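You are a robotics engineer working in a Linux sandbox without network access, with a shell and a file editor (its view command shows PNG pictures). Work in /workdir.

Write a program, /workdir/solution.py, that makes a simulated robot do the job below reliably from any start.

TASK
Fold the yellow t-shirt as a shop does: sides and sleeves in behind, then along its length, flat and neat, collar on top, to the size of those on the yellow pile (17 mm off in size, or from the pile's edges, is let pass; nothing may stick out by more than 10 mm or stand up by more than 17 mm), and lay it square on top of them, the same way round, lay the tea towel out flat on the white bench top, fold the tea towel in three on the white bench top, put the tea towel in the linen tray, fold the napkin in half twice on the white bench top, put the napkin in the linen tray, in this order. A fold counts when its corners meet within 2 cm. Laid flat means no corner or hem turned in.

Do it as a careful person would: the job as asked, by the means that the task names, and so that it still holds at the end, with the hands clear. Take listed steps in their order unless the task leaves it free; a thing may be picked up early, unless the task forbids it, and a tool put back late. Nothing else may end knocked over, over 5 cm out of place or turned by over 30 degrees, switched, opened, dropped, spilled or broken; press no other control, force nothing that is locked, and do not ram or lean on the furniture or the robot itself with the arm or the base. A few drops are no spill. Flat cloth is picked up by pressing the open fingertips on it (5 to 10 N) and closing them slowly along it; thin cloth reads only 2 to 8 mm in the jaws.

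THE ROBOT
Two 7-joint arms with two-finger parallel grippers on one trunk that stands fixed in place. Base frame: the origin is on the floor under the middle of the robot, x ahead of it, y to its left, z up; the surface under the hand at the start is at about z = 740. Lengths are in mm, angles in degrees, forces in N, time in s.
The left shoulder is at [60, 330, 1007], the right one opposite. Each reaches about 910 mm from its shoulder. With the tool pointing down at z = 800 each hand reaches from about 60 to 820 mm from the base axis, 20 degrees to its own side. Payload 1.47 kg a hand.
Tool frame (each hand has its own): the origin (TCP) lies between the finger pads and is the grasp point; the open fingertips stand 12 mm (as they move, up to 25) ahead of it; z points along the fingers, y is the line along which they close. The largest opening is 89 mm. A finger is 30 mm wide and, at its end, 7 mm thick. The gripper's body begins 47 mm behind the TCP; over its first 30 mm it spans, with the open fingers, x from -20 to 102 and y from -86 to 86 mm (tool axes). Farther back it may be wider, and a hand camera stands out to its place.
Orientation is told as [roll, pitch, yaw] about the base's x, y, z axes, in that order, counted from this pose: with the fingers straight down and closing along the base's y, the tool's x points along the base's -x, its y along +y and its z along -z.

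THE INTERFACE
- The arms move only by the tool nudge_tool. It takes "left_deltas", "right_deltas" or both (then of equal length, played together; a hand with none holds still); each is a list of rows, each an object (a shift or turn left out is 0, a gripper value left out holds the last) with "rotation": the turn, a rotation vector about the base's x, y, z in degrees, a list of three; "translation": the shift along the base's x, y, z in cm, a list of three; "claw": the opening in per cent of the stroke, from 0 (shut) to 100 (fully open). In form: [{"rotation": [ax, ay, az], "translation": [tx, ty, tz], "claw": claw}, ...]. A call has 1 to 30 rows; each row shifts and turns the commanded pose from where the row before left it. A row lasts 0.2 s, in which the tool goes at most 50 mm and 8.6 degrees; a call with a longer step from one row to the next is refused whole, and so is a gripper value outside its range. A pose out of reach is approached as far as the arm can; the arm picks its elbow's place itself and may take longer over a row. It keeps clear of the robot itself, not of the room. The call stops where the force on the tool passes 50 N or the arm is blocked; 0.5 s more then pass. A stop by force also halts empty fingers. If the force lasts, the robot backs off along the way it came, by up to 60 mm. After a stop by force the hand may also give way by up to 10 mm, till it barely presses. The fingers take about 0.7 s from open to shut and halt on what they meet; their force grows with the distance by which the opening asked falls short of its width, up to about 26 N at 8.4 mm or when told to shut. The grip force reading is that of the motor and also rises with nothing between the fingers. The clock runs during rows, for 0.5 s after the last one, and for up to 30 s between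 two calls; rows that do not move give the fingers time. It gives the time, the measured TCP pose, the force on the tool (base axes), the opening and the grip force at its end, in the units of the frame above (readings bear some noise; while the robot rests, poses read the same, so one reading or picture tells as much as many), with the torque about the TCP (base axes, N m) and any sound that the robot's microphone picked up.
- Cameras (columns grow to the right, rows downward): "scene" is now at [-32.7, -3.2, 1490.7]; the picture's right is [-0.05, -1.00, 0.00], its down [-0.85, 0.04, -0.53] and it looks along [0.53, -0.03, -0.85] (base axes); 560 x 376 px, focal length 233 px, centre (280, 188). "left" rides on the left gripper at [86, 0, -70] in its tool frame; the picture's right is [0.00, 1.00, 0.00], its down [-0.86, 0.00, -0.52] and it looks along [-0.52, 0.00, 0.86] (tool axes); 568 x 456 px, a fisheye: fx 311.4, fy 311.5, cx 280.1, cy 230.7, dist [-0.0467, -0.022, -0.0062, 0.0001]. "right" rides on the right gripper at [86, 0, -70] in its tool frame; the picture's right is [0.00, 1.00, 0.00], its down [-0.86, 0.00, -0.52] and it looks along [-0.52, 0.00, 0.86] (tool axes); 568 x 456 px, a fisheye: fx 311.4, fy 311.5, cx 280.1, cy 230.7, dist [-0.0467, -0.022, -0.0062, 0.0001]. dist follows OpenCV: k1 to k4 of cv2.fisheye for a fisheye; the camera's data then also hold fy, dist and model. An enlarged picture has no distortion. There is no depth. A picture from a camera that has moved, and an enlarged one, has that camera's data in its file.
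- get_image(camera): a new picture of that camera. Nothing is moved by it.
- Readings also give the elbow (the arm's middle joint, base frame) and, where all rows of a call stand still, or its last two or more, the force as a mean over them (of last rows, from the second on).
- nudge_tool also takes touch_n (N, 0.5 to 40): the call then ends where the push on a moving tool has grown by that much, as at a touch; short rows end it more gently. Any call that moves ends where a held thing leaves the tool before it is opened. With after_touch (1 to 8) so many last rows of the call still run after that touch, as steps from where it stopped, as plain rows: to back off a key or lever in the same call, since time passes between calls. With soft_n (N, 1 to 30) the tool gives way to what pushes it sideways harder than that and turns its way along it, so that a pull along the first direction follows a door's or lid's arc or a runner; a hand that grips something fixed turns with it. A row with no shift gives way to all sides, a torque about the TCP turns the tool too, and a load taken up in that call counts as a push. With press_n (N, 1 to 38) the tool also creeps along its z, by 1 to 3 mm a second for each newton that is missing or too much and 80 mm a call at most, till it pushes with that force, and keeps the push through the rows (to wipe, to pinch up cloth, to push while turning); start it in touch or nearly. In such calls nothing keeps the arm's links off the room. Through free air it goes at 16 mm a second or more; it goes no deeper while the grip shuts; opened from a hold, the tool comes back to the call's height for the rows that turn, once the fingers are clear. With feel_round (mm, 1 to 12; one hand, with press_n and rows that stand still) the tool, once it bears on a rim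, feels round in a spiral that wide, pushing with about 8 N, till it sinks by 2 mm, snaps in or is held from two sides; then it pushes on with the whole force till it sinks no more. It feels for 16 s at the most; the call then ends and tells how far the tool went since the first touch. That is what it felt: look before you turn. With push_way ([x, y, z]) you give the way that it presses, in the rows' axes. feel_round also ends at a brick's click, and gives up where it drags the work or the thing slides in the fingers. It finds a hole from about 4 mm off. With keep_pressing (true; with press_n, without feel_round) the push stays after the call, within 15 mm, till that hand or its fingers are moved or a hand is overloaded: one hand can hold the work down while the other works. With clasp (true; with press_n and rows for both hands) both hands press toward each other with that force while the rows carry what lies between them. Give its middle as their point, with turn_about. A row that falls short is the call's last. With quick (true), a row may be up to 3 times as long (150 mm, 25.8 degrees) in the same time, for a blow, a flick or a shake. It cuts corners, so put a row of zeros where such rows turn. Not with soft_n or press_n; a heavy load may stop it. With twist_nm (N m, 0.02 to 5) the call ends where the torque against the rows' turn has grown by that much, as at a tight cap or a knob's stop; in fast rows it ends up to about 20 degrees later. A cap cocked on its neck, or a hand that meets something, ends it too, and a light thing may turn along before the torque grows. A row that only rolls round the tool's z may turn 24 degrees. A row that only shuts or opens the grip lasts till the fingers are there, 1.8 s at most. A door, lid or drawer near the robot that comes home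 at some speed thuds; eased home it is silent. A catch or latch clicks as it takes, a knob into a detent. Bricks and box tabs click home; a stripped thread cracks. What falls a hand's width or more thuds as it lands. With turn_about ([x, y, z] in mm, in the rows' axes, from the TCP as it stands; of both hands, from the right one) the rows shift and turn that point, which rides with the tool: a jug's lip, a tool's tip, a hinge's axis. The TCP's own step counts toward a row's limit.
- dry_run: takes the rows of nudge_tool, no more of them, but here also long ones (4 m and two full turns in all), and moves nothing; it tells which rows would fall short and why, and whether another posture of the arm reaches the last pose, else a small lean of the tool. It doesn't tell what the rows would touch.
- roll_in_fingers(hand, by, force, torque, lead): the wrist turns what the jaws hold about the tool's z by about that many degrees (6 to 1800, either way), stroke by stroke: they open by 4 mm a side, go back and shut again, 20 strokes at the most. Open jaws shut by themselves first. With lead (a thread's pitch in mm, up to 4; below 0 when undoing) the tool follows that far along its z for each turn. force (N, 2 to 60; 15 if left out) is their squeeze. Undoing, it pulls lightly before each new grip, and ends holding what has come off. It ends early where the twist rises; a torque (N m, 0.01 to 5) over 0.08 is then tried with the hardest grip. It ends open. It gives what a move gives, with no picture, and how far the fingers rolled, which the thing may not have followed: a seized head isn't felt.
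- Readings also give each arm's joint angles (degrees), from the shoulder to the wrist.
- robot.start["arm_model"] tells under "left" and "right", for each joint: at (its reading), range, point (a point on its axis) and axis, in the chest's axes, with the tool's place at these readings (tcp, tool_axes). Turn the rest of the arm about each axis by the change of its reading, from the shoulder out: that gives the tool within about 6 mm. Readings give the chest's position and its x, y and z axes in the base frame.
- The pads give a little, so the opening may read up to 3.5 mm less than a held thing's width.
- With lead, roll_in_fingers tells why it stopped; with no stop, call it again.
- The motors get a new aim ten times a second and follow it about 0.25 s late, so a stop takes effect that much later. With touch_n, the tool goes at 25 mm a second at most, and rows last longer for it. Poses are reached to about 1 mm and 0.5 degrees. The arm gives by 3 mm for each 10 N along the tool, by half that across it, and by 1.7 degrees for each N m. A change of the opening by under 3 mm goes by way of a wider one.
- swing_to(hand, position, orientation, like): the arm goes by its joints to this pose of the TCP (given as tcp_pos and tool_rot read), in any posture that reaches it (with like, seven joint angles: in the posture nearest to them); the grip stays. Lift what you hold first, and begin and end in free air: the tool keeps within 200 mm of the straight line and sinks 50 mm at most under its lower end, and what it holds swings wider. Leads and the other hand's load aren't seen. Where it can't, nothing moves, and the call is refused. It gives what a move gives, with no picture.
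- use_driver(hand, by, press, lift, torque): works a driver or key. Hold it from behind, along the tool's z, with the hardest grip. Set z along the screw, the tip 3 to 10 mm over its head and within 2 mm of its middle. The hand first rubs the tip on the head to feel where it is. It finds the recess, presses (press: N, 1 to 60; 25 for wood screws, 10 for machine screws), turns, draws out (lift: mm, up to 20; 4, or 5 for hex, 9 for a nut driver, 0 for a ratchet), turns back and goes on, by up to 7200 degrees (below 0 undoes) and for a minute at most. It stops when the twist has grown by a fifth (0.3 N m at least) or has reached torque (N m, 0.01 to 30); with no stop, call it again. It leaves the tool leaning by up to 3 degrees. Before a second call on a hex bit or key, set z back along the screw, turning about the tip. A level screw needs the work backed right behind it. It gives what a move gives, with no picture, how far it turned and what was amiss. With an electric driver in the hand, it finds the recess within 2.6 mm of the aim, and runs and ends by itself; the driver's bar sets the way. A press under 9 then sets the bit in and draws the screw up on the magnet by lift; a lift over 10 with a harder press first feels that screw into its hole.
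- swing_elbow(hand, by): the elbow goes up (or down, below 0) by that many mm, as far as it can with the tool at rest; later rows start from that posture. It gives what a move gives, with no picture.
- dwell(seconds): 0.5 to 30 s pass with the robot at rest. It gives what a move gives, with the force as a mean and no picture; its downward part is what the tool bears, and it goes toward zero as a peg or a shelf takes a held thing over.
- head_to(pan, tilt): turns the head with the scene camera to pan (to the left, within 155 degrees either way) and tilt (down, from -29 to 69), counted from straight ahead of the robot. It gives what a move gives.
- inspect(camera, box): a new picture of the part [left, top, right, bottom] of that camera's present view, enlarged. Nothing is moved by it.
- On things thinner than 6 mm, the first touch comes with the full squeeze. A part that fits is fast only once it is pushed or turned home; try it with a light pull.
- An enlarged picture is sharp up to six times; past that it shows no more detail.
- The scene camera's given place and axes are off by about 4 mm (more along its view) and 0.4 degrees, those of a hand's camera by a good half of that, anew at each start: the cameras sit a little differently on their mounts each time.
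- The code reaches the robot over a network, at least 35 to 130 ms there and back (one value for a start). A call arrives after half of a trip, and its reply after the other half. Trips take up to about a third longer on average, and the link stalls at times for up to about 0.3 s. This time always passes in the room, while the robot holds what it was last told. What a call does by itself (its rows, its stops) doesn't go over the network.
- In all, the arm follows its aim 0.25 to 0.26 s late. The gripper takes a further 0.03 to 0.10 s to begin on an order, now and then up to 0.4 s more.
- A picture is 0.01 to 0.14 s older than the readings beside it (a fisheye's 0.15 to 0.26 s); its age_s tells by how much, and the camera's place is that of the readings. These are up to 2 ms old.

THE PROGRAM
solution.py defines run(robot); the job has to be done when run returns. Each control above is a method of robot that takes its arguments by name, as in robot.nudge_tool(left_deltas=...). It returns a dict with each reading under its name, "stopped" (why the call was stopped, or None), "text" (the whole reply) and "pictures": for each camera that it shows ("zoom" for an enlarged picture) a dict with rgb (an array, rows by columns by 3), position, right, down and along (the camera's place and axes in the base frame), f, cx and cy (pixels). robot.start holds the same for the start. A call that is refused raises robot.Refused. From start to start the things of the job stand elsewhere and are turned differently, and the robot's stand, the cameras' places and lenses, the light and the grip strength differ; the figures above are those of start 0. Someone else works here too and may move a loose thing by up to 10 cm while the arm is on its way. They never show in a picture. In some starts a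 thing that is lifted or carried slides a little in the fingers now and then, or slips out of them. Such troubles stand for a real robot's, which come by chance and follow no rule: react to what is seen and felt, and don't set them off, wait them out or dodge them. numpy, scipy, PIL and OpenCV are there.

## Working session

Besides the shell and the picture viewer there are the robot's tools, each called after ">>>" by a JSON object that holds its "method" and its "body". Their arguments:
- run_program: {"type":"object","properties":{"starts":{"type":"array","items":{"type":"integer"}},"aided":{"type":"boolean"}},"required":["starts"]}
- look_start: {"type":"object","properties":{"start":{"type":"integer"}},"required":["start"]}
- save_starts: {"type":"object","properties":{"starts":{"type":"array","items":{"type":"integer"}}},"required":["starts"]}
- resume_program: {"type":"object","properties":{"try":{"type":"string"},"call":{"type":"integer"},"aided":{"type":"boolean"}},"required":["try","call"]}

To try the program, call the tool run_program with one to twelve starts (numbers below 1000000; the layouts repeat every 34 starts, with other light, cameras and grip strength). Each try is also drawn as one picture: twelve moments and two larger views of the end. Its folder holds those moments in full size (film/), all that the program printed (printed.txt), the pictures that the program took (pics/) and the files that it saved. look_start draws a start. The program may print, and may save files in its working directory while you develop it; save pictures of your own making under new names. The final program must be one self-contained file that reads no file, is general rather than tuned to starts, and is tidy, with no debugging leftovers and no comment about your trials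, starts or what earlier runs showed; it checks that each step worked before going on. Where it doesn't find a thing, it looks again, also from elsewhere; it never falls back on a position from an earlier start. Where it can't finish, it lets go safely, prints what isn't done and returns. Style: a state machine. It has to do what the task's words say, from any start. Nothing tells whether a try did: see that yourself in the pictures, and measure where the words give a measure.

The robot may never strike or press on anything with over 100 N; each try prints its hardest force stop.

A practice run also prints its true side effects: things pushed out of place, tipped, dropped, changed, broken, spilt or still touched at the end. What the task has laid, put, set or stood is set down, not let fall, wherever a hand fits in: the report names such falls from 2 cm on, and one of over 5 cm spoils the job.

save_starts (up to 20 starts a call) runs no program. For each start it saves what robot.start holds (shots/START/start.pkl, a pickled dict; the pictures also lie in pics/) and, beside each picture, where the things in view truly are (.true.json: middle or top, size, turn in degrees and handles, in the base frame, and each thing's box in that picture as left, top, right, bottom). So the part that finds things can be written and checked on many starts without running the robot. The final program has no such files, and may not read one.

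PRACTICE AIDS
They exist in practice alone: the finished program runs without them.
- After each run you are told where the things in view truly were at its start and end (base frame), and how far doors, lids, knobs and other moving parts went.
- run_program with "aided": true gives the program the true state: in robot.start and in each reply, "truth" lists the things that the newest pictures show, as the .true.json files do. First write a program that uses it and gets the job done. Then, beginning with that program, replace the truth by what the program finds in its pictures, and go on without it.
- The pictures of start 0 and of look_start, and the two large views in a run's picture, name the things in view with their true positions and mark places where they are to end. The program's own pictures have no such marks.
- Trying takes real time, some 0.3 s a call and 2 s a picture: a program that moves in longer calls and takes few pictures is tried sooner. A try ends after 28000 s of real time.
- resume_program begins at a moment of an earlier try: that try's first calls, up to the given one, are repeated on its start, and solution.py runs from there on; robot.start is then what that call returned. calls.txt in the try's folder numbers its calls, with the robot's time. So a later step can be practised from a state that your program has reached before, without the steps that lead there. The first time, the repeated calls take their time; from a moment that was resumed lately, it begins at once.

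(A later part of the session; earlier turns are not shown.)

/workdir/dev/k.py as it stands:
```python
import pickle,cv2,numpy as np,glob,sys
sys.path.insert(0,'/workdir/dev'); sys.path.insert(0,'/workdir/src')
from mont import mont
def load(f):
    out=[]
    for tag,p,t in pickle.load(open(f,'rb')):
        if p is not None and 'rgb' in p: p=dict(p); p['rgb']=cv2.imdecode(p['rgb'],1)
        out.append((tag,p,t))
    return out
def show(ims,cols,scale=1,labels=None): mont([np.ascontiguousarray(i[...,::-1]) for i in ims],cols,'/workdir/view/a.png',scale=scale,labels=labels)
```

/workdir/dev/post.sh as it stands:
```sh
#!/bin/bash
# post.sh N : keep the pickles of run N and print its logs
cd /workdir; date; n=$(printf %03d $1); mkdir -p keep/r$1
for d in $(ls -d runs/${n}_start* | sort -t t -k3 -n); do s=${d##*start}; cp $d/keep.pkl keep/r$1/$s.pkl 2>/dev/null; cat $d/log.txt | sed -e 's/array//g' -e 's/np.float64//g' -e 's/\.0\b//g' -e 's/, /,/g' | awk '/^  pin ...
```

>>> {"method": "run_program", "body": {"starts": [0,2,3,5,8,10,11,12,15,17,26,29], "aided": true}}

```text
start 0: the program ran to its end; ended at 399 s after 197 calls; force stops 0; side effects: ew tray was pushed out of place; picture: runs/026_start0/film.png
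truly, at the start (base frame, mm): yellow t-shirt middle [456.0, 120.0, 742.0], its own corners (two of the hem, then the upper outer ends) [[225.0, 287.0, 742.0], [225.0, -46.0, 742.0], [571.0, -132.0, 743.0], [571.0, 372.0, 743.0]], the middle of its top edge [659.0, 120.0, 742.0], 100% lying open; tea towel middle [357.0, 483.0, 758.0], its own corners [[300.0, 550.0, 741.0], [388.0, 618.0, 752.0], [407.0, 367.0, 741.0], [280.0, 355.0, 741.0]], 28% lying open; white bench top top [565.0, 120.0, 740.0], turned 90.0 degrees; tray top [602.0, 702.0, 745.0], turned -95.0 degrees; napkin middle [387.0, -344.0, 740.0], its own corners [[219.0, -254.0, 740.0], [298.0, -513.0, 740.0], [555.0, -432.0, 740.0], [478.0, -177.0, 740.0]], 100% lying open; linen tray middle [602.0, 702.0, 755.0], turned -95.0 degrees; folded yellow t-shirt middle [632.0, -317.0, 771.0], turned -88.0 degrees; folded yellow t-shirt middle [637.0, -310.0, 750.0], turned -91.0 degrees
truly, at the end (base frame, mm): yellow t-shirt middle [843.0, -631.0, 764.0], its own corners (two of the hem, then the upper outer ends) [[757.0, -582.0, 742.0], [769.0, -635.0, 742.0], [825.0, -628.0, 741.0], [842.0, -542.0, 741.0]], the middle of its top edge [896.0, -710.0, 728.0], 23% lying open; tea towel middle [617.0, 62.0, 758.0], its own corners [[578.0, -73.0, 780.0], [567.0, 138.0, 781.0], [704.0, 235.0, 746.0], [735.0, -44.0, 746.0]], 41% lying open; white bench top top [565.0, 120.0, 740.0], turned 90.0 degrees; tray top [668.0, 90.0, 745.0], turned -90.0 degrees; napkin middle [648.0, 98.0, 758.0], its own corners [[697.0, 57.0, 748.0], [647.0, 55.0, 766.0], [708.0, 37.0, 751.0], [703.0, 50.0, 748.0]], 14% lying open; folded yellow t-shirt middle [633.0, -316.0, 771.0], turned -88.0 degrees; folded yellow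 t-shirt middle [638.0, -310.0, 750.0], turned -91.0 degrees

start 2: the program ran to its end; ended at 334 s after 161 calls; force stops 0; side effects: ew tray was pushed out of place; picture: runs/026_start2/film.png
truly, at the start (base frame, mm): yellow t-shirt middle [456.0, 70.0, 742.0], its own corners (two of the hem, then the upper outer ends) [[224.0, 237.0, 742.0], [225.0, -96.0, 742.0], [571.0, -182.0, 743.0], [571.0, 323.0, 743.0]], the middle of its top edge [659.0, 70.0, 742.0], 100% lying open; tea towel middle [357.0, 433.0, 758.0], its own corners [[300.0, 500.0, 741.0], [387.0, 568.0, 752.0], [407.0, 317.0, 741.0], [280.0, 305.0, 741.0]], 28% lying open; white bench top top [565.0, 70.0, 740.0], turned 90.0 degrees; tray top [704.0, 574.0, 745.0], turned -97.0 degrees; napkin middle [363.0, -372.0, 740.0], its own corners [[196.0, -280.0, 740.0], [271.0, -539.0, 740.0], [530.0, -464.0, 740.0], [455.0, -205.0, 740.0]], 100% lying open; linen tray middle [704.0, 574.0, 755.0], turned -97.0 degrees; folded yellow t-shirt middle [754.0, -271.0, 771.0], turned -101.0 degrees; folded yellow t-shirt middle [761.0, -266.0, 750.0], turned -104.0 degrees
truly, at the end (base frame, mm): yellow t-shirt middle [842.0, -623.0, 771.0], its own corners (two of the hem, then the upper outer ends) [[756.0, -578.0, 742.0], [762.0, -633.0, 741.0], [827.0, -642.0, 741.0], [838.0, -538.0, 741.0]], the middle of its top edge [882.0, -694.0, 742.0], 20% lying open; tea towel middle [643.0, 49.0, 752.0], its own corners [[583.0, -92.0, 750.0], [587.0, 202.0, 753.0], [507.0, 95.0, 745.0], [736.0, -55.0, 775.0]], 39% lying open; white bench top top [565.0, 70.0, 740.0], turned 90.0 degrees; tray top [671.0, 53.0, 745.0], turned -90.0 degrees; napkin middle [369.0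, -85.0, 745.0], its own corners [[256.0, -153.0, 740.0], [271.0, -154.0, 740.0], [514.0, -106.0, 743.0], [498.0, -76.0, 740.0]], 42% lying open; folded yellow t-shirt middle [754.0, -271.0, 771.0], turned -101.0 degrees

start 3: the program ran to its end; ended at 328 s after 164 calls; force stops 0; side effects: ew tray was pushed out of place; picture: runs/026_start3/film.png
truly, at the start (base frame, mm): yellow t-shirt middle [456.0, 20.0, 742.0], its own corners (two of the hem, then the upper outer ends) [[224.0, 187.0, 742.0], [225.0, -146.0, 742.0], [571.0, -232.0, 743.0], [571.0, 273.0, 743.0]], the middle of its top edge [659.0, 20.0, 742.0], 100% lying open; tea towel middle [357.0, 383.0, 758.0], its own corners [[300.0, 450.0, 741.0], [387.0, 518.0, 752.0], [407.0, 267.0, 741.0], [280.0, 255.0, 741.0]], 28% lying open; white bench top top [565.0, 20.0, 740.0], turned 90.0 degrees; tray top [746.0, 478.0, 745.0], turned 84.0 degrees; napkin middle [367.0, -411.0, 740.0], its own corners [[239.0, -269.0, 740.0], [226.0, -539.0, 740.0], [495.0, -552.0, 740.0], [509.0, -283.0, 740.0]], 100% lying open; folded yellow t-shirt middle [645.0, -354.0, 771.0], turned -90.0 degrees; folded yellow t-shirt middle [651.0, -348.0, 750.0], turned -93.0 degrees
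truly, at the end (base frame, mm): yellow t-shirt middle [847.0, -622.0, 770.0], its own corners (two of the hem, then the upper outer ends) [[777.0, -578.0, 742.0], [781.0, -622.0, 741.0], [818.0, -623.0, 741.0], [869.0, -529.0, 741.0]], the middle of its top edge [949.0, -640.0, 747.0], 20% lying open; tea towel middle [635.0, 90.0, 757.0], its own corners [[472.0, 75.0, 742.0], [613.0, 225.0, 746.0], [742.0, 204.0, 751.0], [727.0, -67.0, 754.0]], 42% lying open; white bench top top [565.0, 20.0, 740.0], turned 90.0 degrees; tray top [669.0, 62.0, 745.0], turned 90.0 degrees; napkin middle [409.0, -65.0, 740.0], its own corners [[275.0, -15.0, 740.0], [296.0, -132.0, 740.0], [541.0, -101.0, 740.0], [531.0, -29.0, 740.0]], 36% lying open; folded yellow t-shirt middle [645.0, -354.0, 771.0], turned -90.0 degrees; folded yellow t-shirt middle [651.0, -348.0, 750.0], turned -93.0 degrees

start 5: the program ran to its end; ended at 424 s after 199 calls; force stops 0; side effects: ew tray was pushed out of place; picture: runs/026_start5/film.png
truly, at the start (base frame, mm): yellow t-shirt middle [456.0, 20.0, 742.0], its own corners (two of the hem, then the upper outer ends) [[224.0, 187.0, 742.0], [225.0, -146.0, 742.0], [571.0, -232.0, 743.0], [571.0, 273.0, 743.0]], the middle of its top edge [659.0, 20.0, 742.0], 100% lying open; tea towel middle [357.0, 383.0, 758.0], its own corners [[300.0, 450.0, 741.0], [387.0, 518.0, 752.0], [407.0, 267.0, 741.0], [280.0, 255.0, 741.0]], 28% lying open; white bench top top [565.0, 20.0, 740.0], turned 90.0 degrees; tray top [640.0, 499.0, 745.0], turned 96.0 degrees; napkin middle [375.0, -413.0, 740.0], its own corners [[243.0, -275.0, 740.0], [238.0, -545.0, 740.0], [508.0, -550.0, 740.0], [513.0, -280.0, 740.0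]], 100% lying open; linen tray middle [640.0, 499.0, 755.0], turned 96.0 degrees; folded yellow t-shirt middle [794.0, -233.0, 771.0], turned -95.0 degrees
truly, at the end (base frame, mm): yellow t-shirt middle [839.0, -632.0, 770.0], its own corners (two of the hem, then the upper outer ends) [[775.0, -580.0, 742.0], [773.0, -635.0, 741.0], [825.0, -661.0, 741.0], [806.0, -566.0, 741.0]], the middle of its top edge [906.0, -658.0, 742.0], 19% lying open; tea towel middle [605.0, 489.0, 754.0], its own corners [[557.0, 355.0, 762.0], [559.0, 598.0, 746.0], [662.0, 609.0, 760.0], [492.0, 455.0, 751.0]], 34% lying open; white bench top top [565.0, 20.0, 740.0], turned 90.0 degrees; tray top [648.0, 439.0, 745.0], turned 95.0 degrees; napkin middle [654.0, 470.0, 757.0], its own corners [[715.0, 422.0, 745.0], [700.0, 422.0, 752.0], [670.0, 392.0, 753.0], [711.0, 443.0, 771.0]], 17% lying open; linen tray middle [648.0, 439.0, 755.0], turned 95.0 degrees

start 8: the program ran to its end; ended at 350 s after 168 calls; force stops 0; side effects: ew tray was pushed out of place; picture: runs/026_start8/film.png
truly, at the start (base frame, mm): yellow t-shirt middle [456.0, 20.0, 742.0], its own corners (two of the hem, then the upper outer ends) [[225.0, 187.0, 742.0], [225.0, -146.0, 742.0], [571.0, -232.0, 743.0], [571.0, 272.0, 743.0]], the middle of its top edge [659.0, 20.0, 742.0], 100% lying open; tea towel middle [357.0, 383.0, 758.0], its own corners [[300.0, 450.0, 741.0], [388.0, 518.0, 752.0], [407.0, 267.0, 741.0], [280.0, 255.0, 741.0]], 28% lying open; white bench top top [565.0, 20.0, 740.0], turned 90.0 degrees; tray top [697.0, 553.0, 745.0], turned 104.0 degrees; napkin middle [368.0, -408.0, 740.0], its own corners [[250.0, -258.0, 740.0],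 [218.0, -526.0, 740.0], [486.0, -558.0, 740.0], [518.0, -290.0, 740.0]], 100% lying open; folded yellow t-shirt middle [650.0, -355.0, 771.0], turned -87.0 degrees; folded yellow t-shirt middle [656.0, -348.0, 750.0], turned -89.0 degrees
truly, at the end (base frame, mm): yellow t-shirt middle [838.0, -623.0, 772.0], its own corners (two of the hem, then the upper outer ends) [[776.0, -582.0, 742.0], [772.0, -626.0, 741.0], [804.0, -643.0, 741.0], [848.0, -536.0, 741.0]], the middle of its top edge [918.0, -587.0, 763.0], 18% lying open; tea towel middle [663.0, 505.0, 757.0], its own corners [[657.0, 375.0, 747.0], [567.0, 594.0, 754.0], [760.0, 601.0, 746.0], [775.0, 420.0, 756.0]], 28% lying open; white bench top top [565.0, 20.0, 740.0], turned 90.0 degrees; tray top [726.0, 440.0, 745.0], turned 105.0 degrees; napkin middle [403.0, -53.0, 740.0], its own corners [[270.0, -10.0, 740.0], [291.0, -109.0, 740.0], [539.0, -99.0, 740.0], [523.0, -8.0, 740.0]], 35% lying open; linen tray middle [726.0, 440.0, 755.0], turned 105.0 degrees; folded yellow t-shirt middle [650.0, -355.0, 771.0], turned -87.0 degrees; folded yellow t-shirt middle [656.0, -348.0, 750.0], turned -89.0 degrees

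start 10: the program ran to its end; ended at 347 s after 168 calls; force stops 0; side effects: none; picture: runs/026_start10/film.png
truly, at the start (base frame, mm): yellow t-shirt middle [456.0, 70.0, 742.0], its own corners (two of the hem, then the upper outer ends) [[224.0, 237.0, 742.0], [225.0, -96.0, 742.0], [571.0, -182.0, 743.0], [571.0, 323.0, 743.0]], the middle of its top edge [659.0, 70.0, 742.0], 100% lying open; tea towel middle [357.0, 433.0, 758.0], its own corners [[300.0, 500.0, 741.0], [387.0, 568.0, 752.0], [407.0, 317.0, 741.0], [280.0, 305.0, 741.0]], 28% lying open; white bench top top [565.0, 70.0, 740.0], turned 90.0 degrees; tray top [679.0, 525.0, 745.0], turned -21.0 degrees; napkin middle [334.0, -362.0, 740.0], its own corners [[187.0, -241.0, 740.0], [213.0, -509.0, 740.0], [482.0, -483.0, 740.0], [455.0, -214.0, 740.0]], 100% lying open; linen tray middle [679.0, 525.0, 755.0], turned -21.0 degrees
truly, at the end (base frame, mm): yellow t-shirt middle [849.0, -634.0, 768.0], its own corners (two of the hem, then the upper outer ends) [[770.0, -573.0, 742.0], [772.0, -628.0, 741.0], [815.0, -633.0, 741.0], [823.0, -522.0, 743.0]], the middle of its top edge [893.0, -705.0, 741.0], 20% lying open; tea towel middle [666.0, 503.0, 758.0], its own corners [[815.0, 464.0, 752.0], [588.0, 410.0, 776.0], [524.0, 570.0, 746.0], [759.0, 603.0, 746.0]], 33% lying open; white bench top top [565.0, 70.0, 740.0], turned 90.0 degrees; tray top [687.0, 525.0, 745.0], turned -20.0 degrees; napkin middle [392.0, -58.0, 740.0], its own corners [[259.0, -9.0, 740.0], [273.0, -114.0, 740.0], [526.0, -95.0, 740.0], [518.0, -6.0, 740.0]], 37% lying open; linen tray middle [687.0, 525.0, 755.0], turned -20.0 degrees; folded yellow t-shirt middle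 [709.0, -313.0, 771.0], turned -80.0 degrees; folded yellow t-shirt middle [713.0, -306.0, 750.0], turned -82.0 degrees

start 11: the program ran to its end; ended at 420 s after 201 calls; force stops 0; side effects: ew tray was pushed out of place; picture: runs/026_start11/film.png
truly, at the start (base frame, mm): yellow t-shirt middle [456.0, -30.0, 742.0], its own corners (two of the hem, then the upper outer ends) [[225.0, 137.0, 742.0], [225.0, -196.0, 742.0], [571.0, -282.0, 743.0], [571.0, 222.0, 743.0]], the middle of its top edge [659.0, -30.0, 742.0], 100% lying open; tea towel middle [357.0, 333.0, 758.0], its own corners [[300.0, 400.0, 741.0], [388.0, 468.0, 752.0], [407.0, 217.0, 741.0], [280.0, 205.0, 741.0]], 28% lying open; white bench top top [565.0, -30.0, 740.0], turned 90.0 degrees; tray top [565.0, 643.0, 745.0], turned -8.0 degrees; napkin middle [386.0, -473.0, 740.0], its own corners [[256.0, -333.0, 740.0], [246.0, -603.0, 740.0], [516.0, -613.0, 740.0], [526.0, -343.0, 740.0]], 100% lying open
truly, at the end (base frame, mm): yellow t-shirt middle [834.0, -633.0, 768.0], its own corners (two of the hem, then the upper outer ends) [[763.0, -597.0, 742.0], [766.0, -644.0, 741.0], [822.0, -639.0, 741.0], [833.0, -533.0, 741.0]], the middle of its top edge [861.0, -722.0, 742.0], 20% lying open; tea towel middle [608.0, 137.0, 757.0], its own corners [[480.0, 102.0, 741.0], [638.0, 232.0, 746.0], [739.0, 200.0, 765.0], [535.0, 13.0, 760.0]], 30% lying open; white bench top top [565.0, -30.0, 740.0], turned 90.0 degrees; tray top [669.0, 65.0, 745.0], turned -90.0 degrees; napkin middle [668.0, 70.0, 751.0], its own corners [[723.0, 21.0, 745.0], [704.0, 24.0, 745.0], [695.0, -5.0, 745.0], [720.0, 20.0, 746.0]], 15% lying open; folded yellow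 t-shirt middle [692.0, -431.0, 771.0], turned -92.0 degrees; folded yellow t-shirt middle [698.0, -425.0, 750.0], turned -95.0 degrees

start 12: the program ran to its end; ended at 459 s after 219 calls; force stops 5, the hardest at 50 N; side effects: none; picture: runs/026_start12/film.png
truly, at the start (base frame, mm): yellow t-shirt middle [456.0, 70.0, 742.0], its own corners (two of the hem, then the upper outer ends) [[224.0, 237.0, 742.0], [225.0, -96.0, 742.0], [571.0, -182.0, 743.0], [571.0, 323.0, 743.0]], the middle of its top edge [659.0, 70.0, 742.0], 100% lying open; tea towel middle [357.0, 433.0, 758.0], its own corners [[300.0, 500.0, 741.0], [387.0, 568.0, 752.0], [407.0, 317.0, 741.0], [280.0, 305.0, 741.0]], 28% lying open; white bench top top [565.0, 70.0, 740.0], turned 90.0 degrees; tray top [727.0, 635.0, 745.0], turned -5.0 degrees; napkin middle [365.0, -383.0, 740.0], its own corners [[220.0, -259.0, 740.0], [241.0, -528.0, 740.0], [510.0, -507.0, 740.0], [489.0, -238.0, 740.0]], 100% lying open; folded yellow t-shirt middle [730.0, -322.0, 771.0], turned -56.0 degrees; linen tray middle [727.0, 635.0, 755.0], turned -5.0 degrees; folded yellow t-shirt middle [731.0, -314.0, 750.0], turned -59.0 degrees
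truly, at the end (base frame, mm): yellow t-shirt middle [844.0, -634.0, 774.0], its own corners (two of the hem, then the upper outer ends) [[779.0, -576.0, 742.0], [774.0, -635.0, 741.0], [830.0, -659.0, 741.0], [830.0, -572.0, 741.0]], the middle of its top edge [918.0, -599.0, 744.0], 17% lying open; tea towel middle [737.0, 573.0, 754.0], its own corners [[881.0, 617.0, 756.0], [610.0, 551.0, 756.0], [624.0, 431.0, 742.0], [825.0, 465.0, 748.0]], 46% lying open; white bench top top [565.0, 70.0, 740.0], turned 90.0 degrees; tray top [728.0, 638.0, 745.0], turned -5.0 degrees; napkin middle [299.0, -34.0, 743.0], its own corners [[340.0, -74.0, 740.0], [331.0, -59.0, 740.0], [344.0, -77.0, 740.0], [338.0, -1.0, 740.0]], 11% lying open; linen tray middle [728.0, 638.0, 755.0], turned -5.0 degrees; folded yellow t-shirt middle [730.0, -322.0, 771.0], turned -56.0 degrees; folded yellow t-shirt middle [731.0, -314.0, 750.0], turned -59.0 degrees

start 15: the program ran to its end; ended at 411 s after 195 calls; force stops 0; side effects: none; picture: runs/026_start15/film.png
truly, at the start (base frame, mm): yellow t-shirt middle [456.0, 20.0, 742.0], its own corners (two of the hem, then the upper outer ends) [[225.0, 187.0, 742.0], [225.0, -146.0, 742.0], [571.0, -232.0, 743.0], [571.0, 272.0, 743.0]], the middle of its top edge [659.0, 20.0, 742.0], 100% lying open; tea towel middle [357.0, 383.0, 758.0], its own corners [[300.0, 450.0, 741.0], [388.0, 518.0, 752.0], [407.0, 267.0, 741.0], [280.0, 255.0, 741.0]], 28% lying open; white bench top top [565.0, 20.0, 740.0], turned 90.0 degrees; tray top [649.0, 594.0, 745.0], turned -178.0 degrees; napkin middle [399.0, -421.0, 740.0], its own corners [[250.0, -301.0, 740.0], [279.0, -570.0, 740.0], [548.0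, -541.0, 740.0], [519.0, -272.0, 740.0]], 100% lying open; linen tray middle [649.0, 594.0, 755.0], turned -178.0 degrees
truly, at the end (base frame, mm): yellow t-shirt middle [839.0, -629.0, 773.0], its own corners (two of the hem, then the upper outer ends) [[769.0, -570.0, 742.0], [755.0, -625.0, 741.0], [836.0, -657.0, 741.0], [850.0, -537.0, 741.0]], the middle of its top edge [876.0, -573.0, 767.0], 18% lying open; tea towel middle [633.0, 568.0, 749.0], its own corners [[786.0, 525.0, 747.0], [498.0, 487.0, 763.0], [494.0, 621.0, 746.0], [768.0, 653.0, 754.0]], 33% lying open; white bench top top [565.0, 20.0, 740.0], turned 90.0 degrees; tray top [645.0, 594.0, 745.0], turned -177.0 degrees; napkin middle [619.0, 576.0, 756.0], its own corners [[621.0, 651.0, 753.0], [678.0, 598.0, 750.0], [668.0, 648.0, 767.0], [619.0, 652.0, 754.0]], 20% lying open; linen tray middle [645.0, 594.0, 755.0], turned -177.0 degrees; folded yellow t-shirt middle [772.0, -306.0, 771.0], turned -62.0 degrees

start 17: the program did not end by itself; ended at 276 s after 138 calls; force stops 0; side effects: the physics blew up; ew tray was pushed out of place; pressed on wally+ with the arm or base; pressed on show rail with the arm or base; pressed on table with the arm or base; picture: runs/026_start17/film.png
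truly, at the start (base frame, mm): yellow t-shirt middle [456.0, 20.0, 742.0], its own corners (two of the hem, then the upper outer ends) [[225.0, 187.0, 742.0], [225.0, -146.0, 742.0], [571.0, -232.0, 743.0], [571.0, 272.0, 743.0]], the middle of its top edge [659.0, 20.0, 742.0], 100% lying open; tea towel middle [357.0, 383.0, 758.0], its own corners [[300.0, 450.0, 741.0], [388.0, 518.0, 752.0], [407.0, 267.0, 741.0], [280.0, 255.0, 741.0]], 28% lying open; white bench top top [565.0, 20.0, 740.0], turned 90.0 degrees; tray top [673.0, 612.0, 745.0], turned -136.0 degrees; napkin middle [384.0, -412.0, 740.0], its own corners [[242.0, -284.0, 740.0], [256.0, -554.0, 740.0], [526.0, -540.0, 740.0], [512.0, -270.0, 740.0]], 100% lying open; linen tray middle [673.0, 612.0, 755.0], turned -136.0 degrees

start 26: the program ran to its end; ended at 401 s after 197 calls; force stops 0; side effects: none; picture: runs/026_start26/film.png
truly, at the start (base frame, mm): yellow t-shirt middle [506.0, 20.0, 742.0], its own corners (two of the hem, then the upper outer ends) [[274.0, 187.0, 742.0], [275.0, -146.0, 742.0], [621.0, -232.0, 743.0], [621.0, 273.0, 743.0]], the middle of its top edge [709.0, 20.0, 742.0], 100% lying open; tea towel middle [407.0, 383.0, 758.0], its own corners [[350.0, 450.0, 741.0], [437.0, 518.0, 752.0], [457.0, 267.0, 741.0], [330.0, 255.0, 741.0]], 28% lying open; white bench top top [615.0, 20.0, 740.0], turned 90.0 degrees; tray top [775.0, 597.0, 745.0], turned -149.0 degrees; napkin middle [414.0, -415.0, 740.0], its own corners [[288.0, -271.0, 740.0], [271.0, -541.0, 740.0], [540.0, -558.0, 740.0], [558.0, -289.0, 740.0]], 100% lying open
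truly, at the end (base frame, mm): yellow t-shirt middle [839.0, -626.0, 773.0], its own corners (two of the hem, then the upper outer ends) [[771.0, -589.0, 742.0], [778.0, -633.0, 741.0], [836.0, -616.0, 741.0], [874.0, -549.0, 741.0]], the middle of its top edge [943.0, -665.0, 746.0], 18% lying open; tea towel middle [770.0, 646.0, 758.0], its own corners [[666.0, 752.0, 741.0], [865.0, 735.0, 746.0], [913.0, 650.0, 761.0], [695.0, 495.0, 746.0]], 36% lying open; white bench top top [615.0, 20.0, 740.0], turned 90.0 degrees; tray top [768.0, 594.0, 745.0], turned -150.0 degrees; napkin middle [775.0, 597.0, 760.0], its own corners [[775.0, 524.0, 745.0], [754.0, 527.0, 749.0], [750.0, 519.0, 751.0], [759.0, 538.0, 748.0]], 16% lying open; linen tray middle [768.0, 594.0, 755.0], turned -150.0 degrees; folded yellow t-shirt middle [696.0, -411.0, 771.0], turned -75.0 degrees; folded yellow t-shirt middle [700.0, -404.0, 750.0], turned -78.0 degrees

start 29: the program ran to its end; ended at 396 s after 197 calls; force stops 0; side effects: ew tray was pushed out of place; picture: runs/026_start29/film.png
truly, at the start (base frame, mm): yellow t-shirt middle [456.0, 70.0, 742.0], its own corners (two of the hem, then the upper outer ends) [[225.0, 237.0, 742.0], [225.0, -96.0, 742.0], [571.0, -182.0, 743.0], [571.0, 322.0, 743.0]], the middle of its top edge [659.0, 70.0, 742.0], 100% lying open; tea towel middle [357.0, 433.0, 758.0], its own corners [[300.0, 500.0, 741.0], [388.0, 568.0, 752.0], [407.0, 317.0, 741.0], [280.0, 305.0, 741.0]], 28% lying open; white bench top top [565.0, 70.0, 740.0], turned 90.0 degrees; tray top [774.0, 616.0, 745.0], turned -75.0 degrees; napkin middle [385.0, -369.0, 740.0], its own corners [[231.0, -256.0, 740.0], [272.0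, -523.0, 740.0], [539.0, -482.0, 740.0], [498.0, -215.0, 740.0]], 100% lying open; folded yellow t-shirt middle [653.0, -318.0, 771.0], turned -84.0 degrees; folded yellow t-shirt middle [658.0, -311.0, 750.0], turned -87.0 degrees; linen tray middle [774.0, 616.0, 755.0], turned -75.0 degrees
truly, at the end (base frame, mm): yellow t-shirt middle [842.0, -627.0, 772.0], its own corners (two of the hem, then the upper outer ends) [[758.0, -578.0, 742.0], [758.0, -632.0, 742.0], [819.0, -660.0, 741.0], [830.0, -564.0, 741.0]], the middle of its top edge [886.0, -573.0, 777.0], 17% lying open; tea towel middle [643.0, 62.0, 748.0], its own corners [[571.0, -84.0, 751.0], [571.0, 207.0, 749.0], [721.0, 205.0, 746.0], [718.0, -75.0, 746.0]], 36% lying open; white bench top top [565.0, 70.0, 740.0], turned 90.0 degrees; tray top [669.0, 60.0, 745.0], turned -90.0 degrees; napkin middle [663.0, 64.0, 755.0], its own corners [[711.0, 24.0, 762.0], [682.0, 19.0, 749.0], [707.0, -6.0, 754.0], [716.0, 4.0, 760.0]], 16% lying open; folded yellow t-shirt middle [653.0, -318.0, 771.0], turned -84.0 degrees; folded yellow t-shirt middle [658.0, -311.0, 750.0], turned -87.0 degrees
```

```bash
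cd /workdir; dev/post.sh 26 | sed -e 's/\[[0-9]*\/[0-9]*\] //' | cut -c1-230
```

```text
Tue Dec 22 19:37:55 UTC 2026

L 0  p(r4.1 )
 lane 87 home (602,702) -5.0deg 210x350 p(r1.8 ) p(l1.6 ) p(l1.8 )
  SHORT tri oached as far as the arm can: row 22 (row 22: the arm would meet the other arm; short by 28 mm and 5 degrees) right_tcp_pos: [716.4,-29.3,802.2] right_tool_rot: [26.4,1.3,-134.8] right_ft_force: [-0.7,-0.4,-0.2
 flat (551,95) -0.7deg 440x291 [3,4,5,4] sides [290,440,282,438] top 9 0.98 p(l2.3 r2.5)
  SHORT flat far as the arm can: row 3 (row 3: joint 1,5 at its end (1 is at the shoulder); short by 22 mm and 5 degrees) right_tcp_pos: [309.8,-26.4,862.8] right_tool_rot: [-15.1,0.2,89.2] right_ft_force: [0,0.4,0.7] ri
  SHORT flat far as the arm can: row 1 (row 1: joint 1,5 at its end (1 is at the shoulder); short by 45 mm and 0 degrees) right_tcp_pos: [308.8,-61,892.5] right_tool_rot: [-15.1,0,89.2] right_ft_force: [0,-0.6,-0.4] 
 three (401,96) -0.9deg 148x297 slid 3 DCBA [[-72,-143],[-67,150],[75,148],[73,-139]] top 15
 parked True (668,90) 0.0deg 210x349 err [-2,3] p(l2.3 r6)
 tray True DCBA [[-90,-164],[-99,57],[40,142],[80,-138]] top 63 0.43
 slid (404,-52) 4.9deg 261x253 p(l2.1 r1.5)
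 half (396,3) 6.0deg 262x108 [[-133,-49],[-127,-55],[137,-52],[135,-40]] top 12 p(l2 ) p(l2.6 )
  SHORT half ached as far as the arm can: row 9 (row 9: the arm would meet the robot's body; short by 10 mm and 0 degrees) right_tcp_pos: [470.3,-499.7,1029.6] right_tool_rot: [0,-0.1,-179.8] right_ft_force: [-0.8,0.3,0.5
  SHORT half ached as far as the arm can: row 1 (row 1: the arm would meet the robot's body; short by 26 mm and 0 degrees) right_tcp_pos: [470.4,-499.7,1029.6] right_tool_rot: [0,-0.1,-179.8] right_ft_force: [-0.2,0,-0.
  SHORT half ached as far as the arm can: row 1 (row 1: the arm would meet the robot's body; short by 25 mm and 0 degrees) right_tcp_pos: [470.4,-499.7,1029.6] right_tool_rot: [0,-0.1,-179.8] right_ft_force: [0.9,0.7,-0.6
 quart (330,58) -11.2deg 96x108 SPREAD 57 [[45,-29],[-6,-40],[49,-55],[48,-40]] top 30 0.17 p(l2.6 )
 tray True SPREAD 62 [[28,-35],[-22,-37],[37,-57],[33,-43]] top 59 0.13
EXC Failed('the linen tray is not in sight') ['File "solution.py",line 1054,in guarded','File "solution.py",line 1102,in job','File "solution.py",line 895,in find_tray','raise Failed("the linen tray is not in sight")']

L 2 spread_iron=0 third_late=60 third_end=-5 edge_in=14 edge_op=52 seed_lift=0 quarter_at=0.33 crease_two=38 p(r3.8 )
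 lane 61 home (710,581) -7.2deg 207x346 p(r2.8 ) p(l2.5 ) p(l4.1 )
  SHORT tri oached as far as the arm can: row 21 (row 21: the arm would meet the other arm; short by 4 mm and 1 degrees) right_tcp_pos: [708,-49.1,814.8] right_tool_rot: [23.7,0.3,-135.4] right_ft_force: [-0.7,0.7,-0.7] 
 flat (561,66) -2.8deg 434x289 [12,4,10,7] sides [282,422,274,437] top 17 0.98 p(l2.6 r2.5)
  SHORT flat far as the arm can: row 3 (row 3: joint 1,5 at its end (1 is at the shoulder); short by 7 mm and 1 degrees) right_tcp_pos: [305.1,-44.3,863.7] right_tool_rot: [-15.1,0,87.2] right_ft_force: [0.3,0,0.2] rig
  SHORT flat far as the arm can: row 1 (row 1: joint 1,5 at its end (1 is at the shoulder); short by 43 mm and 0 degrees) right_tcp_pos: [304.7,-80.1,893.6] right_tool_rot: [-15,-0.1,87.2] right_ft_force: [0.6,0.3,-0.5] 
 three (415,73) -7.0deg 152x300 slid 5 DCBA [[-52,-152],[-67,140],[28,156],[63,-119]] top 24
 parked True (678,59) -0.4deg 207x344 err [8,-2] p(l2.1 r3.1)
 tray True DCBA [[-94,-151],[-92,143],[-170,36],[62,-113]] top 44 0.39
 slid (397,-58) 13.0deg 261x263 p(l1.6 r0) p(r1.8 )
  STOP slid nudge_tool stopped in row 4 (right hand): the held thing left the tool; the commanded pose is now the measured one
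 half failed
EXC Failed('the linen tray is not in sight') ['File "solution.py",line 1054,in guarded','File "solution.py",line 1102,in job','File "solution.py",line 895,in find_tray','raise Failed("the linen tray is not in sight")']

L 3 spread_roll=0 spread_iron=0 spread_height=25 spread_op=40 third_late=95 edge_roll=20 seed_lift=0 quarter_two=38 crease_two=38 crease_in=14 crease_op=52 p(r4 )
 lane 60 home (749,478) -5.8deg 210x351 p(r3 ) p(l4 ) p(l2.3 )
 flat (591,65) -1.7deg 439x290 [2,5,8,10] sides [289,436,276,432] top 11 0.97 p(l2.4 r1.9)
  SHORT flat far as the arm can: row 1 (row 1: joint 1,5 at its end (1 is at the shoulder); short by 9 mm and 0 degrees) right_tcp_pos: [345.4,-86.6,896.3] right_tool_rot: [-15.2,0,88.7] right_ft_force: [-0.7,1.2,-0.4] r
 three (444,69) -0.2deg 147x297 slid 0 DCBA [[-76,-138],[-69,149],[71,141],[65,-136]] top 15
 parked True (671,62) -0.0deg 209x349 err [1,2] p(l8.8 r2.5)
 tray True DCBA [[-196,1],[-58,163],[71,143],[56,-128]] top 45 0.42
 slid (405,-65) 4.6deg 262x252 p(l0 r0) p(l0 r0) p(l0 r0)
 half failed
EXC Failed('the linen tray is not in sight') ['File "solution.py",line 1054,in guarded','File "solution.py",line 1102,in job','File "solution.py",line 895,in find_tray','raise Failed("the linen tray is not in sight")']

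L 5 spread_roll=-50 third_lift=75 third_late=85 edge_in=26 edge_op=76 seed_at=22 seed_lift=35 crease_in=4 crease_op=34 slide_ahead=0 p(r4.9 )
 lane 66 home (641,495) 5.4deg 209x349 p(r2.9 ) p(l6.9 ) p(l3.6 )
  STOP tri nudge_tool stopped in row 21 (left hand): the arm was blocked (arm near the other arm); the commanded pose is now the measured one
 flat (523,62) 0.3deg 364x288 [-1,5,0,5] sides [287,350,262,310] top 27 0.82 p(l2.1 r3.4)
 three (411,60) 0.4deg 159x297 slid 9 DCBA [[-41,-143],[-42,151],[75,130],[-63,-103]] top 36
 parked True (670,65) -0.3deg 209x349 err [0,-1] p(l6.7 r13.5)
 tray True DCBA [[-97,-129],[-76,147],[28,144],[-178,-20]] top 44 0.39
 slid (397,-59) -1.2deg 268x268 p(l1.9 r1.6)
 half (400,-7) 0.3deg 272x114 [[-133,-57],[-136,-48],[134,-55],[131,-42]] top 14 p(l2.7 ) p(l2.5 )
  SHORT half ached as far as the arm can: row 9 (row 9: the arm would meet the robot's body; short by 9 mm and 0 degrees) right_tcp_pos: [470.3,-499.7,1030] right_tool_rot: [0,-0.2,179.9] right_ft_force: [0.3,0.3,0.1] r
  SHORT half ached as far as the arm can: row 1 (row 1: the arm would meet the robot's body; short by 6 mm and 0 degrees) right_tcp_pos: [470.3,-499.7,1030] right_tool_rot: [0,-0.2,179.9] right_ft_force: [-0.6,0.1,-0.2]
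 quart (362,-11) -10.4deg 107x112 SPREAD 33 [[55,-45],[57,-32],[48,-56],[57,-24]] top 36 0.17 p(l1.6 )
 tray True SPREAD 64 [[64,-60],[55,-62],[28,-89],[67,-37]] top 61 0.17
 back True [8,-61] -0.4

L 8 apex_in=10 apex_op=44 third_end=-8 edge_roll=-15 quarter_two=38 crease_two=38 slide_ahead=80 p(r4 )
 lane 60 home (694,552) 14.7deg 206x343 p(r3 ) p(l7.3 ) p(l1.9 )
  SHORT tri oached as far as the arm can: row 22 (row 22: the arm would meet the other arm; short by 25 mm and 5 degrees) right_tcp_pos: [715.8,-57.4,806.4] right_tool_rot: [25.6,0.1,-134.9] right_ft_force: [0.8,0.1,-0.6] 
 flat (563,43) 2.6deg 437x290 [2,5,9,7] sides [286,439,277,437] top 12 0.98 p(l14 r2.4)
 three (407,36) 3.3deg 144x297 slid 10 DCBA [[-70,-143],[-69,146],[56,150],[69,-133]] top 18
 parked True (669,64) 1.0deg 205x343 err [-1,4] p(l2.4 r10)
 tray True DCBA [[-56,-169],[-116,79],[49,144],[66,-140]] top 56 0.39
 slid (402,-51) 1.5deg 267x268 p(l0 r0) p(l0.3 r0) p(l0 r0.1)
 half failed
 back True [30,-117] 0.2

L 10 spread_roll=-20 spread_iron=35 third_lift=50 third_late=85 third_roll=15 seed_lift=0 quarter_at=0.4 crease_in=14 crease_op=52 crease_roll=0 p(r4.7 )
 lane 60 home (681,526) 68.8deg 211x351 p(r2.9 ) p(l2.3 ) p(l4.6 )
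 flat (609,86) -0.2deg 438x292 [-1,7,9,7] sides [292,429,282,437] top 17 0.98 p(l2.4 r2.5)
 three (463,87) -0.0deg 147x297 slid 0 DCBA [[-72,-140],[-70,151],[70,144],[70,-138]] top 14
 parked True (681,63) 0.4deg 211x350 err [-1,3] p(l2.8 r3.5)
 tray True DCBA [[-85,-166],[-149,56],[40,145],[70,-128]] top 59 0.38
 slid (392,-60) 1.4deg 266x260 p(l0 r0.1) p(l0 r0.1) p(l0 r0)
 half failed
 back True [5,-1] 1.1

L 11 spread_roll=0 spread_iron=0 spread_height=1 spread_op=60 third_late=110 edge_in=10 edge_op=44 quarter_at=0.5 crease_roll=45 p(r4.8 )
 lane 60 home (568,647) 81.8deg 209x348 p(r3.2 ) p(l5.9 ) p(l4.9 )
 flat (584,63) -2.5deg 436x290 [1,5,21,33] sides [296,397,273,420] top 16 0.96 p(l2.6 r2.2)
 three (411,71) -2.7deg 161x293 slid 36 DCBA [[-43,-144],[-46,147],[60,146],[58,-137]] top 17
 parked True (674,65) 0.7deg 209x348 err [4,5] p(l0.4 r4.8) p(l8.7 )
  STOP carry nudge_tool stopped in row 3 (right hand): the held thing left the tool; the commanded pose is now the measured one
 tray False DCBA [[-185,29],[-38,165],[64,144],[-126,-55]] top 48 0.3
 slid (400,-52) -0.4deg 269x269 p(l1.4 r1.7)
 half (400,-1) -0.7deg 270x108 [[-137,-48],[-134,-49],[136,-52],[128,-51]] top 11 p(l1.4 ) p(l2.6 )
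 quart (355,-5) -0.4deg 96x109 SPREAD 29 [[52,-38],[31,-40],[35,-61],[50,-40]] top 23 0.16 p(l2.5 )
 tray True SPREAD 40 [[49,-45],[30,-42],[18,-71],[45,-46]] top 31 0.15
EXC Failed('the linen tray is not in sight') ['File "solution.py",line 1054,in guarded','File "solution.py",line 1102,in job','File "solution.py",line 895,in find_tray','raise Failed("the linen tray is not in sight")']

L 12 spread_roll=-50 spread_iron=0 spread_op=30 third_end=0 third_inset=18 seed_at=22 seed_lift=50 quarter_at=0.65 crease_two=38 crease_roll=0 half_op=66 p(r5.1 )
 lane 60 home (736,635) 85.1deg 208x348 p(r2.1 ) p(l6.4 ) p(l2.3 )
  STOP tri nudge_tool stopped in row 21 (left hand): the arm was blocked (arm near the other arm); the commanded pose is now the measured one
 flat (518,76) -2.2deg 357x289 [4,5,3,6] sides [288,365,282,343] top 25 0.81 p(l2 r5.9)
  SHORT flat far as the arm can: row 3 (row 3: joint 1,5 at its end (1 is at the shoulder); short by 24 mm and 5 degrees) right_tcp_pos: [295.3,-43,863] right_tool_rot: [-15.2,0,87.8] right_ft_force: [0.4,0.4,-1] r
  SHORT flat far as the arm can: row 1 (row 1: joint 1,5 at its end (1 is at the shoulder); short by 43 mm and 0 degrees) right_tcp_pos: [295.8,-78.8,892.7] right_tool_rot: [-15.2,0,87.8] right_ft_force: [0.3,-0.4,0.7] r
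 three (403,55) -2.9deg 150x303 slid 12 DCBA [[-43,-155],[-72,131],[-30,168],[-29,-111]] top 32
 parked True (674,66) 0.2deg 208x346 err [4,6] p(l3.5 r3.9)
 tray True DCBA [[-44,-165],[-100,122],[-150,182],[-203,-101]] top 35 0.55
 slid (394,-66) 3.8deg 252x250 p(l0 r1.4) p(l0.1 ) p(l1.3 )
 half (348,-53) -19.0deg 237x72 [[-132,-8],[-112,20],[128,-40],[79,59]] top 36 p(l2.4 ) p(l2.5 )
 quart (306,-49) -8.5deg 77x87 SPREAD 81 [[38,-19],[24,-7],[42,-29],[29,51]] top 17 0.1
  STOP quart nudge_tool stopped in row 13 (right hand): the force on the tool passed its limit at 50 N (the readings are from after the stop); the command
  STOP quart nudge_tool stopped in row 3 (right hand): the force on the tool passed its limit at 50 N (the readings are from after the stop); the commande p(l1.7 r0.1)
  STOP quart nudge_tool stopped in row 1 (right hand): the force on the tool passed its limit at 50 N (the readings are from after the stop); the commande
  STOP quart nudge_tool stopped in row 11 (right hand): the force on the tool passed its limit at 50 N (the readings are from after the stop); the command p(r0 )
  STOP quart nudge_tool stopped in row 3 (right hand): the force on the tool passed its limit at 50 N (the readings are from after the stop); the commande p(r0.3 )
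 tray False SPREAD 76 [[-334,-139],[-343,-124],[-330,-142],[-336,-66]] top 16 0.11
 back True [-4,0] -0.6

L 15 apex_in=12 apex_op=50 spread_iron=12 third_late=60 third_end=-18 edge_roll=25 seed_lift=0 quarter_two=42 quarter_op=60 crease_in=4 crease_op=34 crease_two=38 p(r4.1 )
 lane 60 home (646,593) 92.4deg 209x347 p(r2 ) p(l5.8 ) p(l2.7 )
  STOP tri nudge_tool stopped in row 22 (left hand): the arm was blocked (arm near the other arm); the commanded pose is now the measured one
 flat (549,78) -1.5deg 416x290 [-1,6,-2,14] sides [291,439,258,430] top 20 0.96 p(l2.3 r2.4)
 three (420,80) -0.5deg 147x306 slid -5 DCBA [[-73,-132],[-65,157],[67,134],[37,-149]] top 23
 parked True (667,57) 0.4deg 208x347 err [-3,-3] p(l4.5 r13.2)
 tray True DCBA [[-88,-147],[-97,149],[57,131],[40,-152]] top 26 0.36
 slid (402,-55) -0.2deg 268x269 p(l1.9 r2.2)
 half (402,1) 0.3deg 265x112 [[-134,-45],[-133,-52],[136,-57],[135,-54]] top 11 p(l2.4 r1.8)
 quart (400,4) 3.0deg 119x112 SPREAD 77 [[60,-28],[-14,-49],[52,-58],[61,-41]] top 20 0.2 p(l2.2 r1.6)
 tray True SPREAD 82 [[66,-3],[3,-51],[55,-52],[67,-1]] top 34 0.2
 back True [-3,0] 0.9

L 17 spread_height=20 spread_iron=0 spread_op=36 third_op=50 third_end=-12 edge_in=14 edge_op=64 seed_lift=90 seed_op=48 quarter_op=60 half_op=78 p(r4.2 )
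 lane 60 home (673,612) -45.7deg 209x347 p(r2.6 ) p(l4.2 ) p(l5.7 )
  SHORT tri oached as far as the arm can: row 22 (row 22: the arm would meet the other arm; short by 20 mm and 4 degrees) right_tcp_pos: [715.7,-58.1,812.1] right_tool_rot: [25.7,-0.2,-134.8] right_ft_force: [0.1,0,0.1] 
 flat (553,67) 0.3deg 438x289 [0,6,5,7] sides [295,442,276,431] top 11 0.99 p(l2.5 r2.5)
  SHORT flat far as the arm can: row 1 (row 1: joint 1,5 at its end (1 is at the shoulder); short by 47 mm and 0 degrees) right_tcp_pos: [306.1,-91.8,893.1] right_tool_rot: [-15,0.3,90.6] right_ft_force: [0.2,-1.6,0.7] r
 three (400,66) 0.9deg 146x294 slid 7 DCBA [[-69,-139],[-67,150],[73,144],[67,-139]] top 14
 parked True (669,64) 0.9deg 209x347 err [-1,4] p(l2.8 r11)
 tray True DCBA [[-329,-136],[-312,156],[89,122],[70,-168]] top 33 0.91
 slid (392,-151) -21.0deg 265x80 p(l1.5 r1.6)
EXC Halted('stopped in row 1: the simulation cannot go on; the commanded pose is now the measured one') ['File "solution.py",line 552,in carry','File "solution.py",line 156,in move','File "solution.py",line 132,in play','File "sol

L 26 spread_roll=-25 spread_op=24 third_lift=75 third_late=75 third_end=-8 seed_lift=0 quarter_at=0.28 quarter_op=60 crease_in=10 crease_op=36 p(r3.9 )
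 lane 60 home (773,598) -58.9deg 209x347 p(r3.7 ) p(l2.4 ) p(l2.6 )
  SHORT tri oached as far as the arm can: row 23 (row 23: the arm would meet the other arm; short by 5 mm and 1 degrees) right_tcp_pos: [751,-51.3,771.1] right_tool_rot: [26.4,3.7,-134.9] right_ft_force: [-0.2,0.1,0.2] r
 flat (587,62) -0.4deg 438x291 [-1,7,7,14] sides [293,424,282,435] top 15 0.98 p(l2.4 r2.3)
 three (439,62) -4.2deg 144x300 slid 1 DCBA [[-69,-147],[-69,147],[31,154],[67,-127]] top 20
 parked True (670,66) 0.2deg 209x347 err [0,6] p(l4.9 r5.6)
 tray True DCBA [[-185,-23],[-72,151],[26,154],[41,-109]] top 52 0.37
 slid (401,-51) -0.5deg 269x269 p(l0.1 r1.6) p(l1.5 )
 half (404,2) -2.7deg 270x94 [[-141,-24],[-131,-44],[137,-49],[109,-45]] top 12 p(l2.3 )
 quart (383,8) -3.8deg 122x99 SPREAD 27 [[68,-25],[54,-48],[63,-50],[45,-37]] top 22 0.19 p(l2.5 )
 tray True SPREAD 27 [[64,-32],[51,-46],[52,-57],[43,-37]] top 44 0.16
 back True [-6,-3] -0.8

L 29 apex_in=24 apex_op=60 third_late=90 third_end=-10 third_roll=0 seed_at=45 seed_lift=45 quarter_at=0.45 crease_in=0 crease_op=40 slide_ahead=80 p(r4.3 )
 lane 60 home (778,616) 14.6deg 209x348 p(r3.1 ) p(l6 ) p(l2.4 )
  SHORT tri oached as far as the arm can: row 22 (row 22: the arm would meet the other arm; short by 27 mm and 5 degrees) right_tcp_pos: [715.6,-55.3,804.3] right_tool_rot: [25.3,0.1,-135.3] right_ft_force: [-0.3,0.5,0.1] 
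 flat (571,94) -2.7deg 433x289 [2,5,9,5] sides [291,408,274,434] top 20 0.96 p(l2.6 r2.4)
 three (425,96) -1.3deg 153x296 slid 6 DCBA [[-55,-151],[-61,146],[77,139],[62,-135]] top 26
 parked True (671,60) 0.3deg 210x349 err [1,0] p(l3.3 r5.8)
 tray True DCBA [[-100,-146],[-100,146],[55,146],[53,-134]] top 29 0.37
 slid (397,-52) -0.1deg 269x269 p(l1.6 r1.7)
 half (396,2) 0.8deg 269x114 [[-133,-54],[-131,-54],[138,-57],[136,-59]] top 4 p(l2.3 ) p(l2.7 )
 quart (345,-6) -6.0deg 102x112 SPREAD 36 [[47,-22],[16,-38],[47,-56],[50,-51]] top 29 0.17 p(l2.5 )
 tray True SPREAD 35 [[42,-37],[14,-42],[36,-67],[47,-55]] top 39 0.16
EXC Failed('the linen tray is not in sight') ['File "solution.py",line 1054,in guarded','File "solution.py",line 1102,in job','File "solution.py",line 895,in find_tray','raise Failed("the linen tray is not in sight")']
```

```bash
cd /workdir && cat dev/w.py; python3 dev/w.py r26 4 0.8 'tray1:l' && cp view/a.png view/b.png; python3 dev/w.py r26 4 0.8 'three:sz'
```

```text
import sys; sys.path.insert(0,'/workdir/dev')
from k import *
# usage: w.py dir cols scale tags [starts]
d,cols,scale,tags=sys.argv[1],int(sys.argv[2]),float(sys.argv[3]),sys.argv[4].split(',')
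import os,re
fs=sorted(glob.glob(f'/workdir/keep/{d}/*.pkl'),key=lambda f:int(os.path.basename(f)[:-4]))
if len(sys.argv)>5: fs=[f'/workdir/keep/{d}/{s}.pkl' for s in sys.argv[5:]]
ims=[];labs=[]
for f in fs:
    K=load(f)
    for t in tags:
        m=[(tag,p) for tag,p,_ in K if p is not None and re.fullmatch(t,tag)]
        if m:
            im=m[-1][1]['rgb']; h,w=im.shape[:2]; s=min(480/w,400/h); im=cv2.resize(im,None,fx=s,fy=s,interpolation=cv2.INTER_AREA)
            c=np.zeros((400,480,3),np.uint8); c[:im.shape[0],:im.shape[1]]=im[:400,:480]
        else: c=np.zeros((400,480,3),np.uint8)
        ims.append(c); labs.append(os.path.basename(f)[:-4]+' '+(m[-1][0] if m else t))
show(ims,cols,scale,labs)
```

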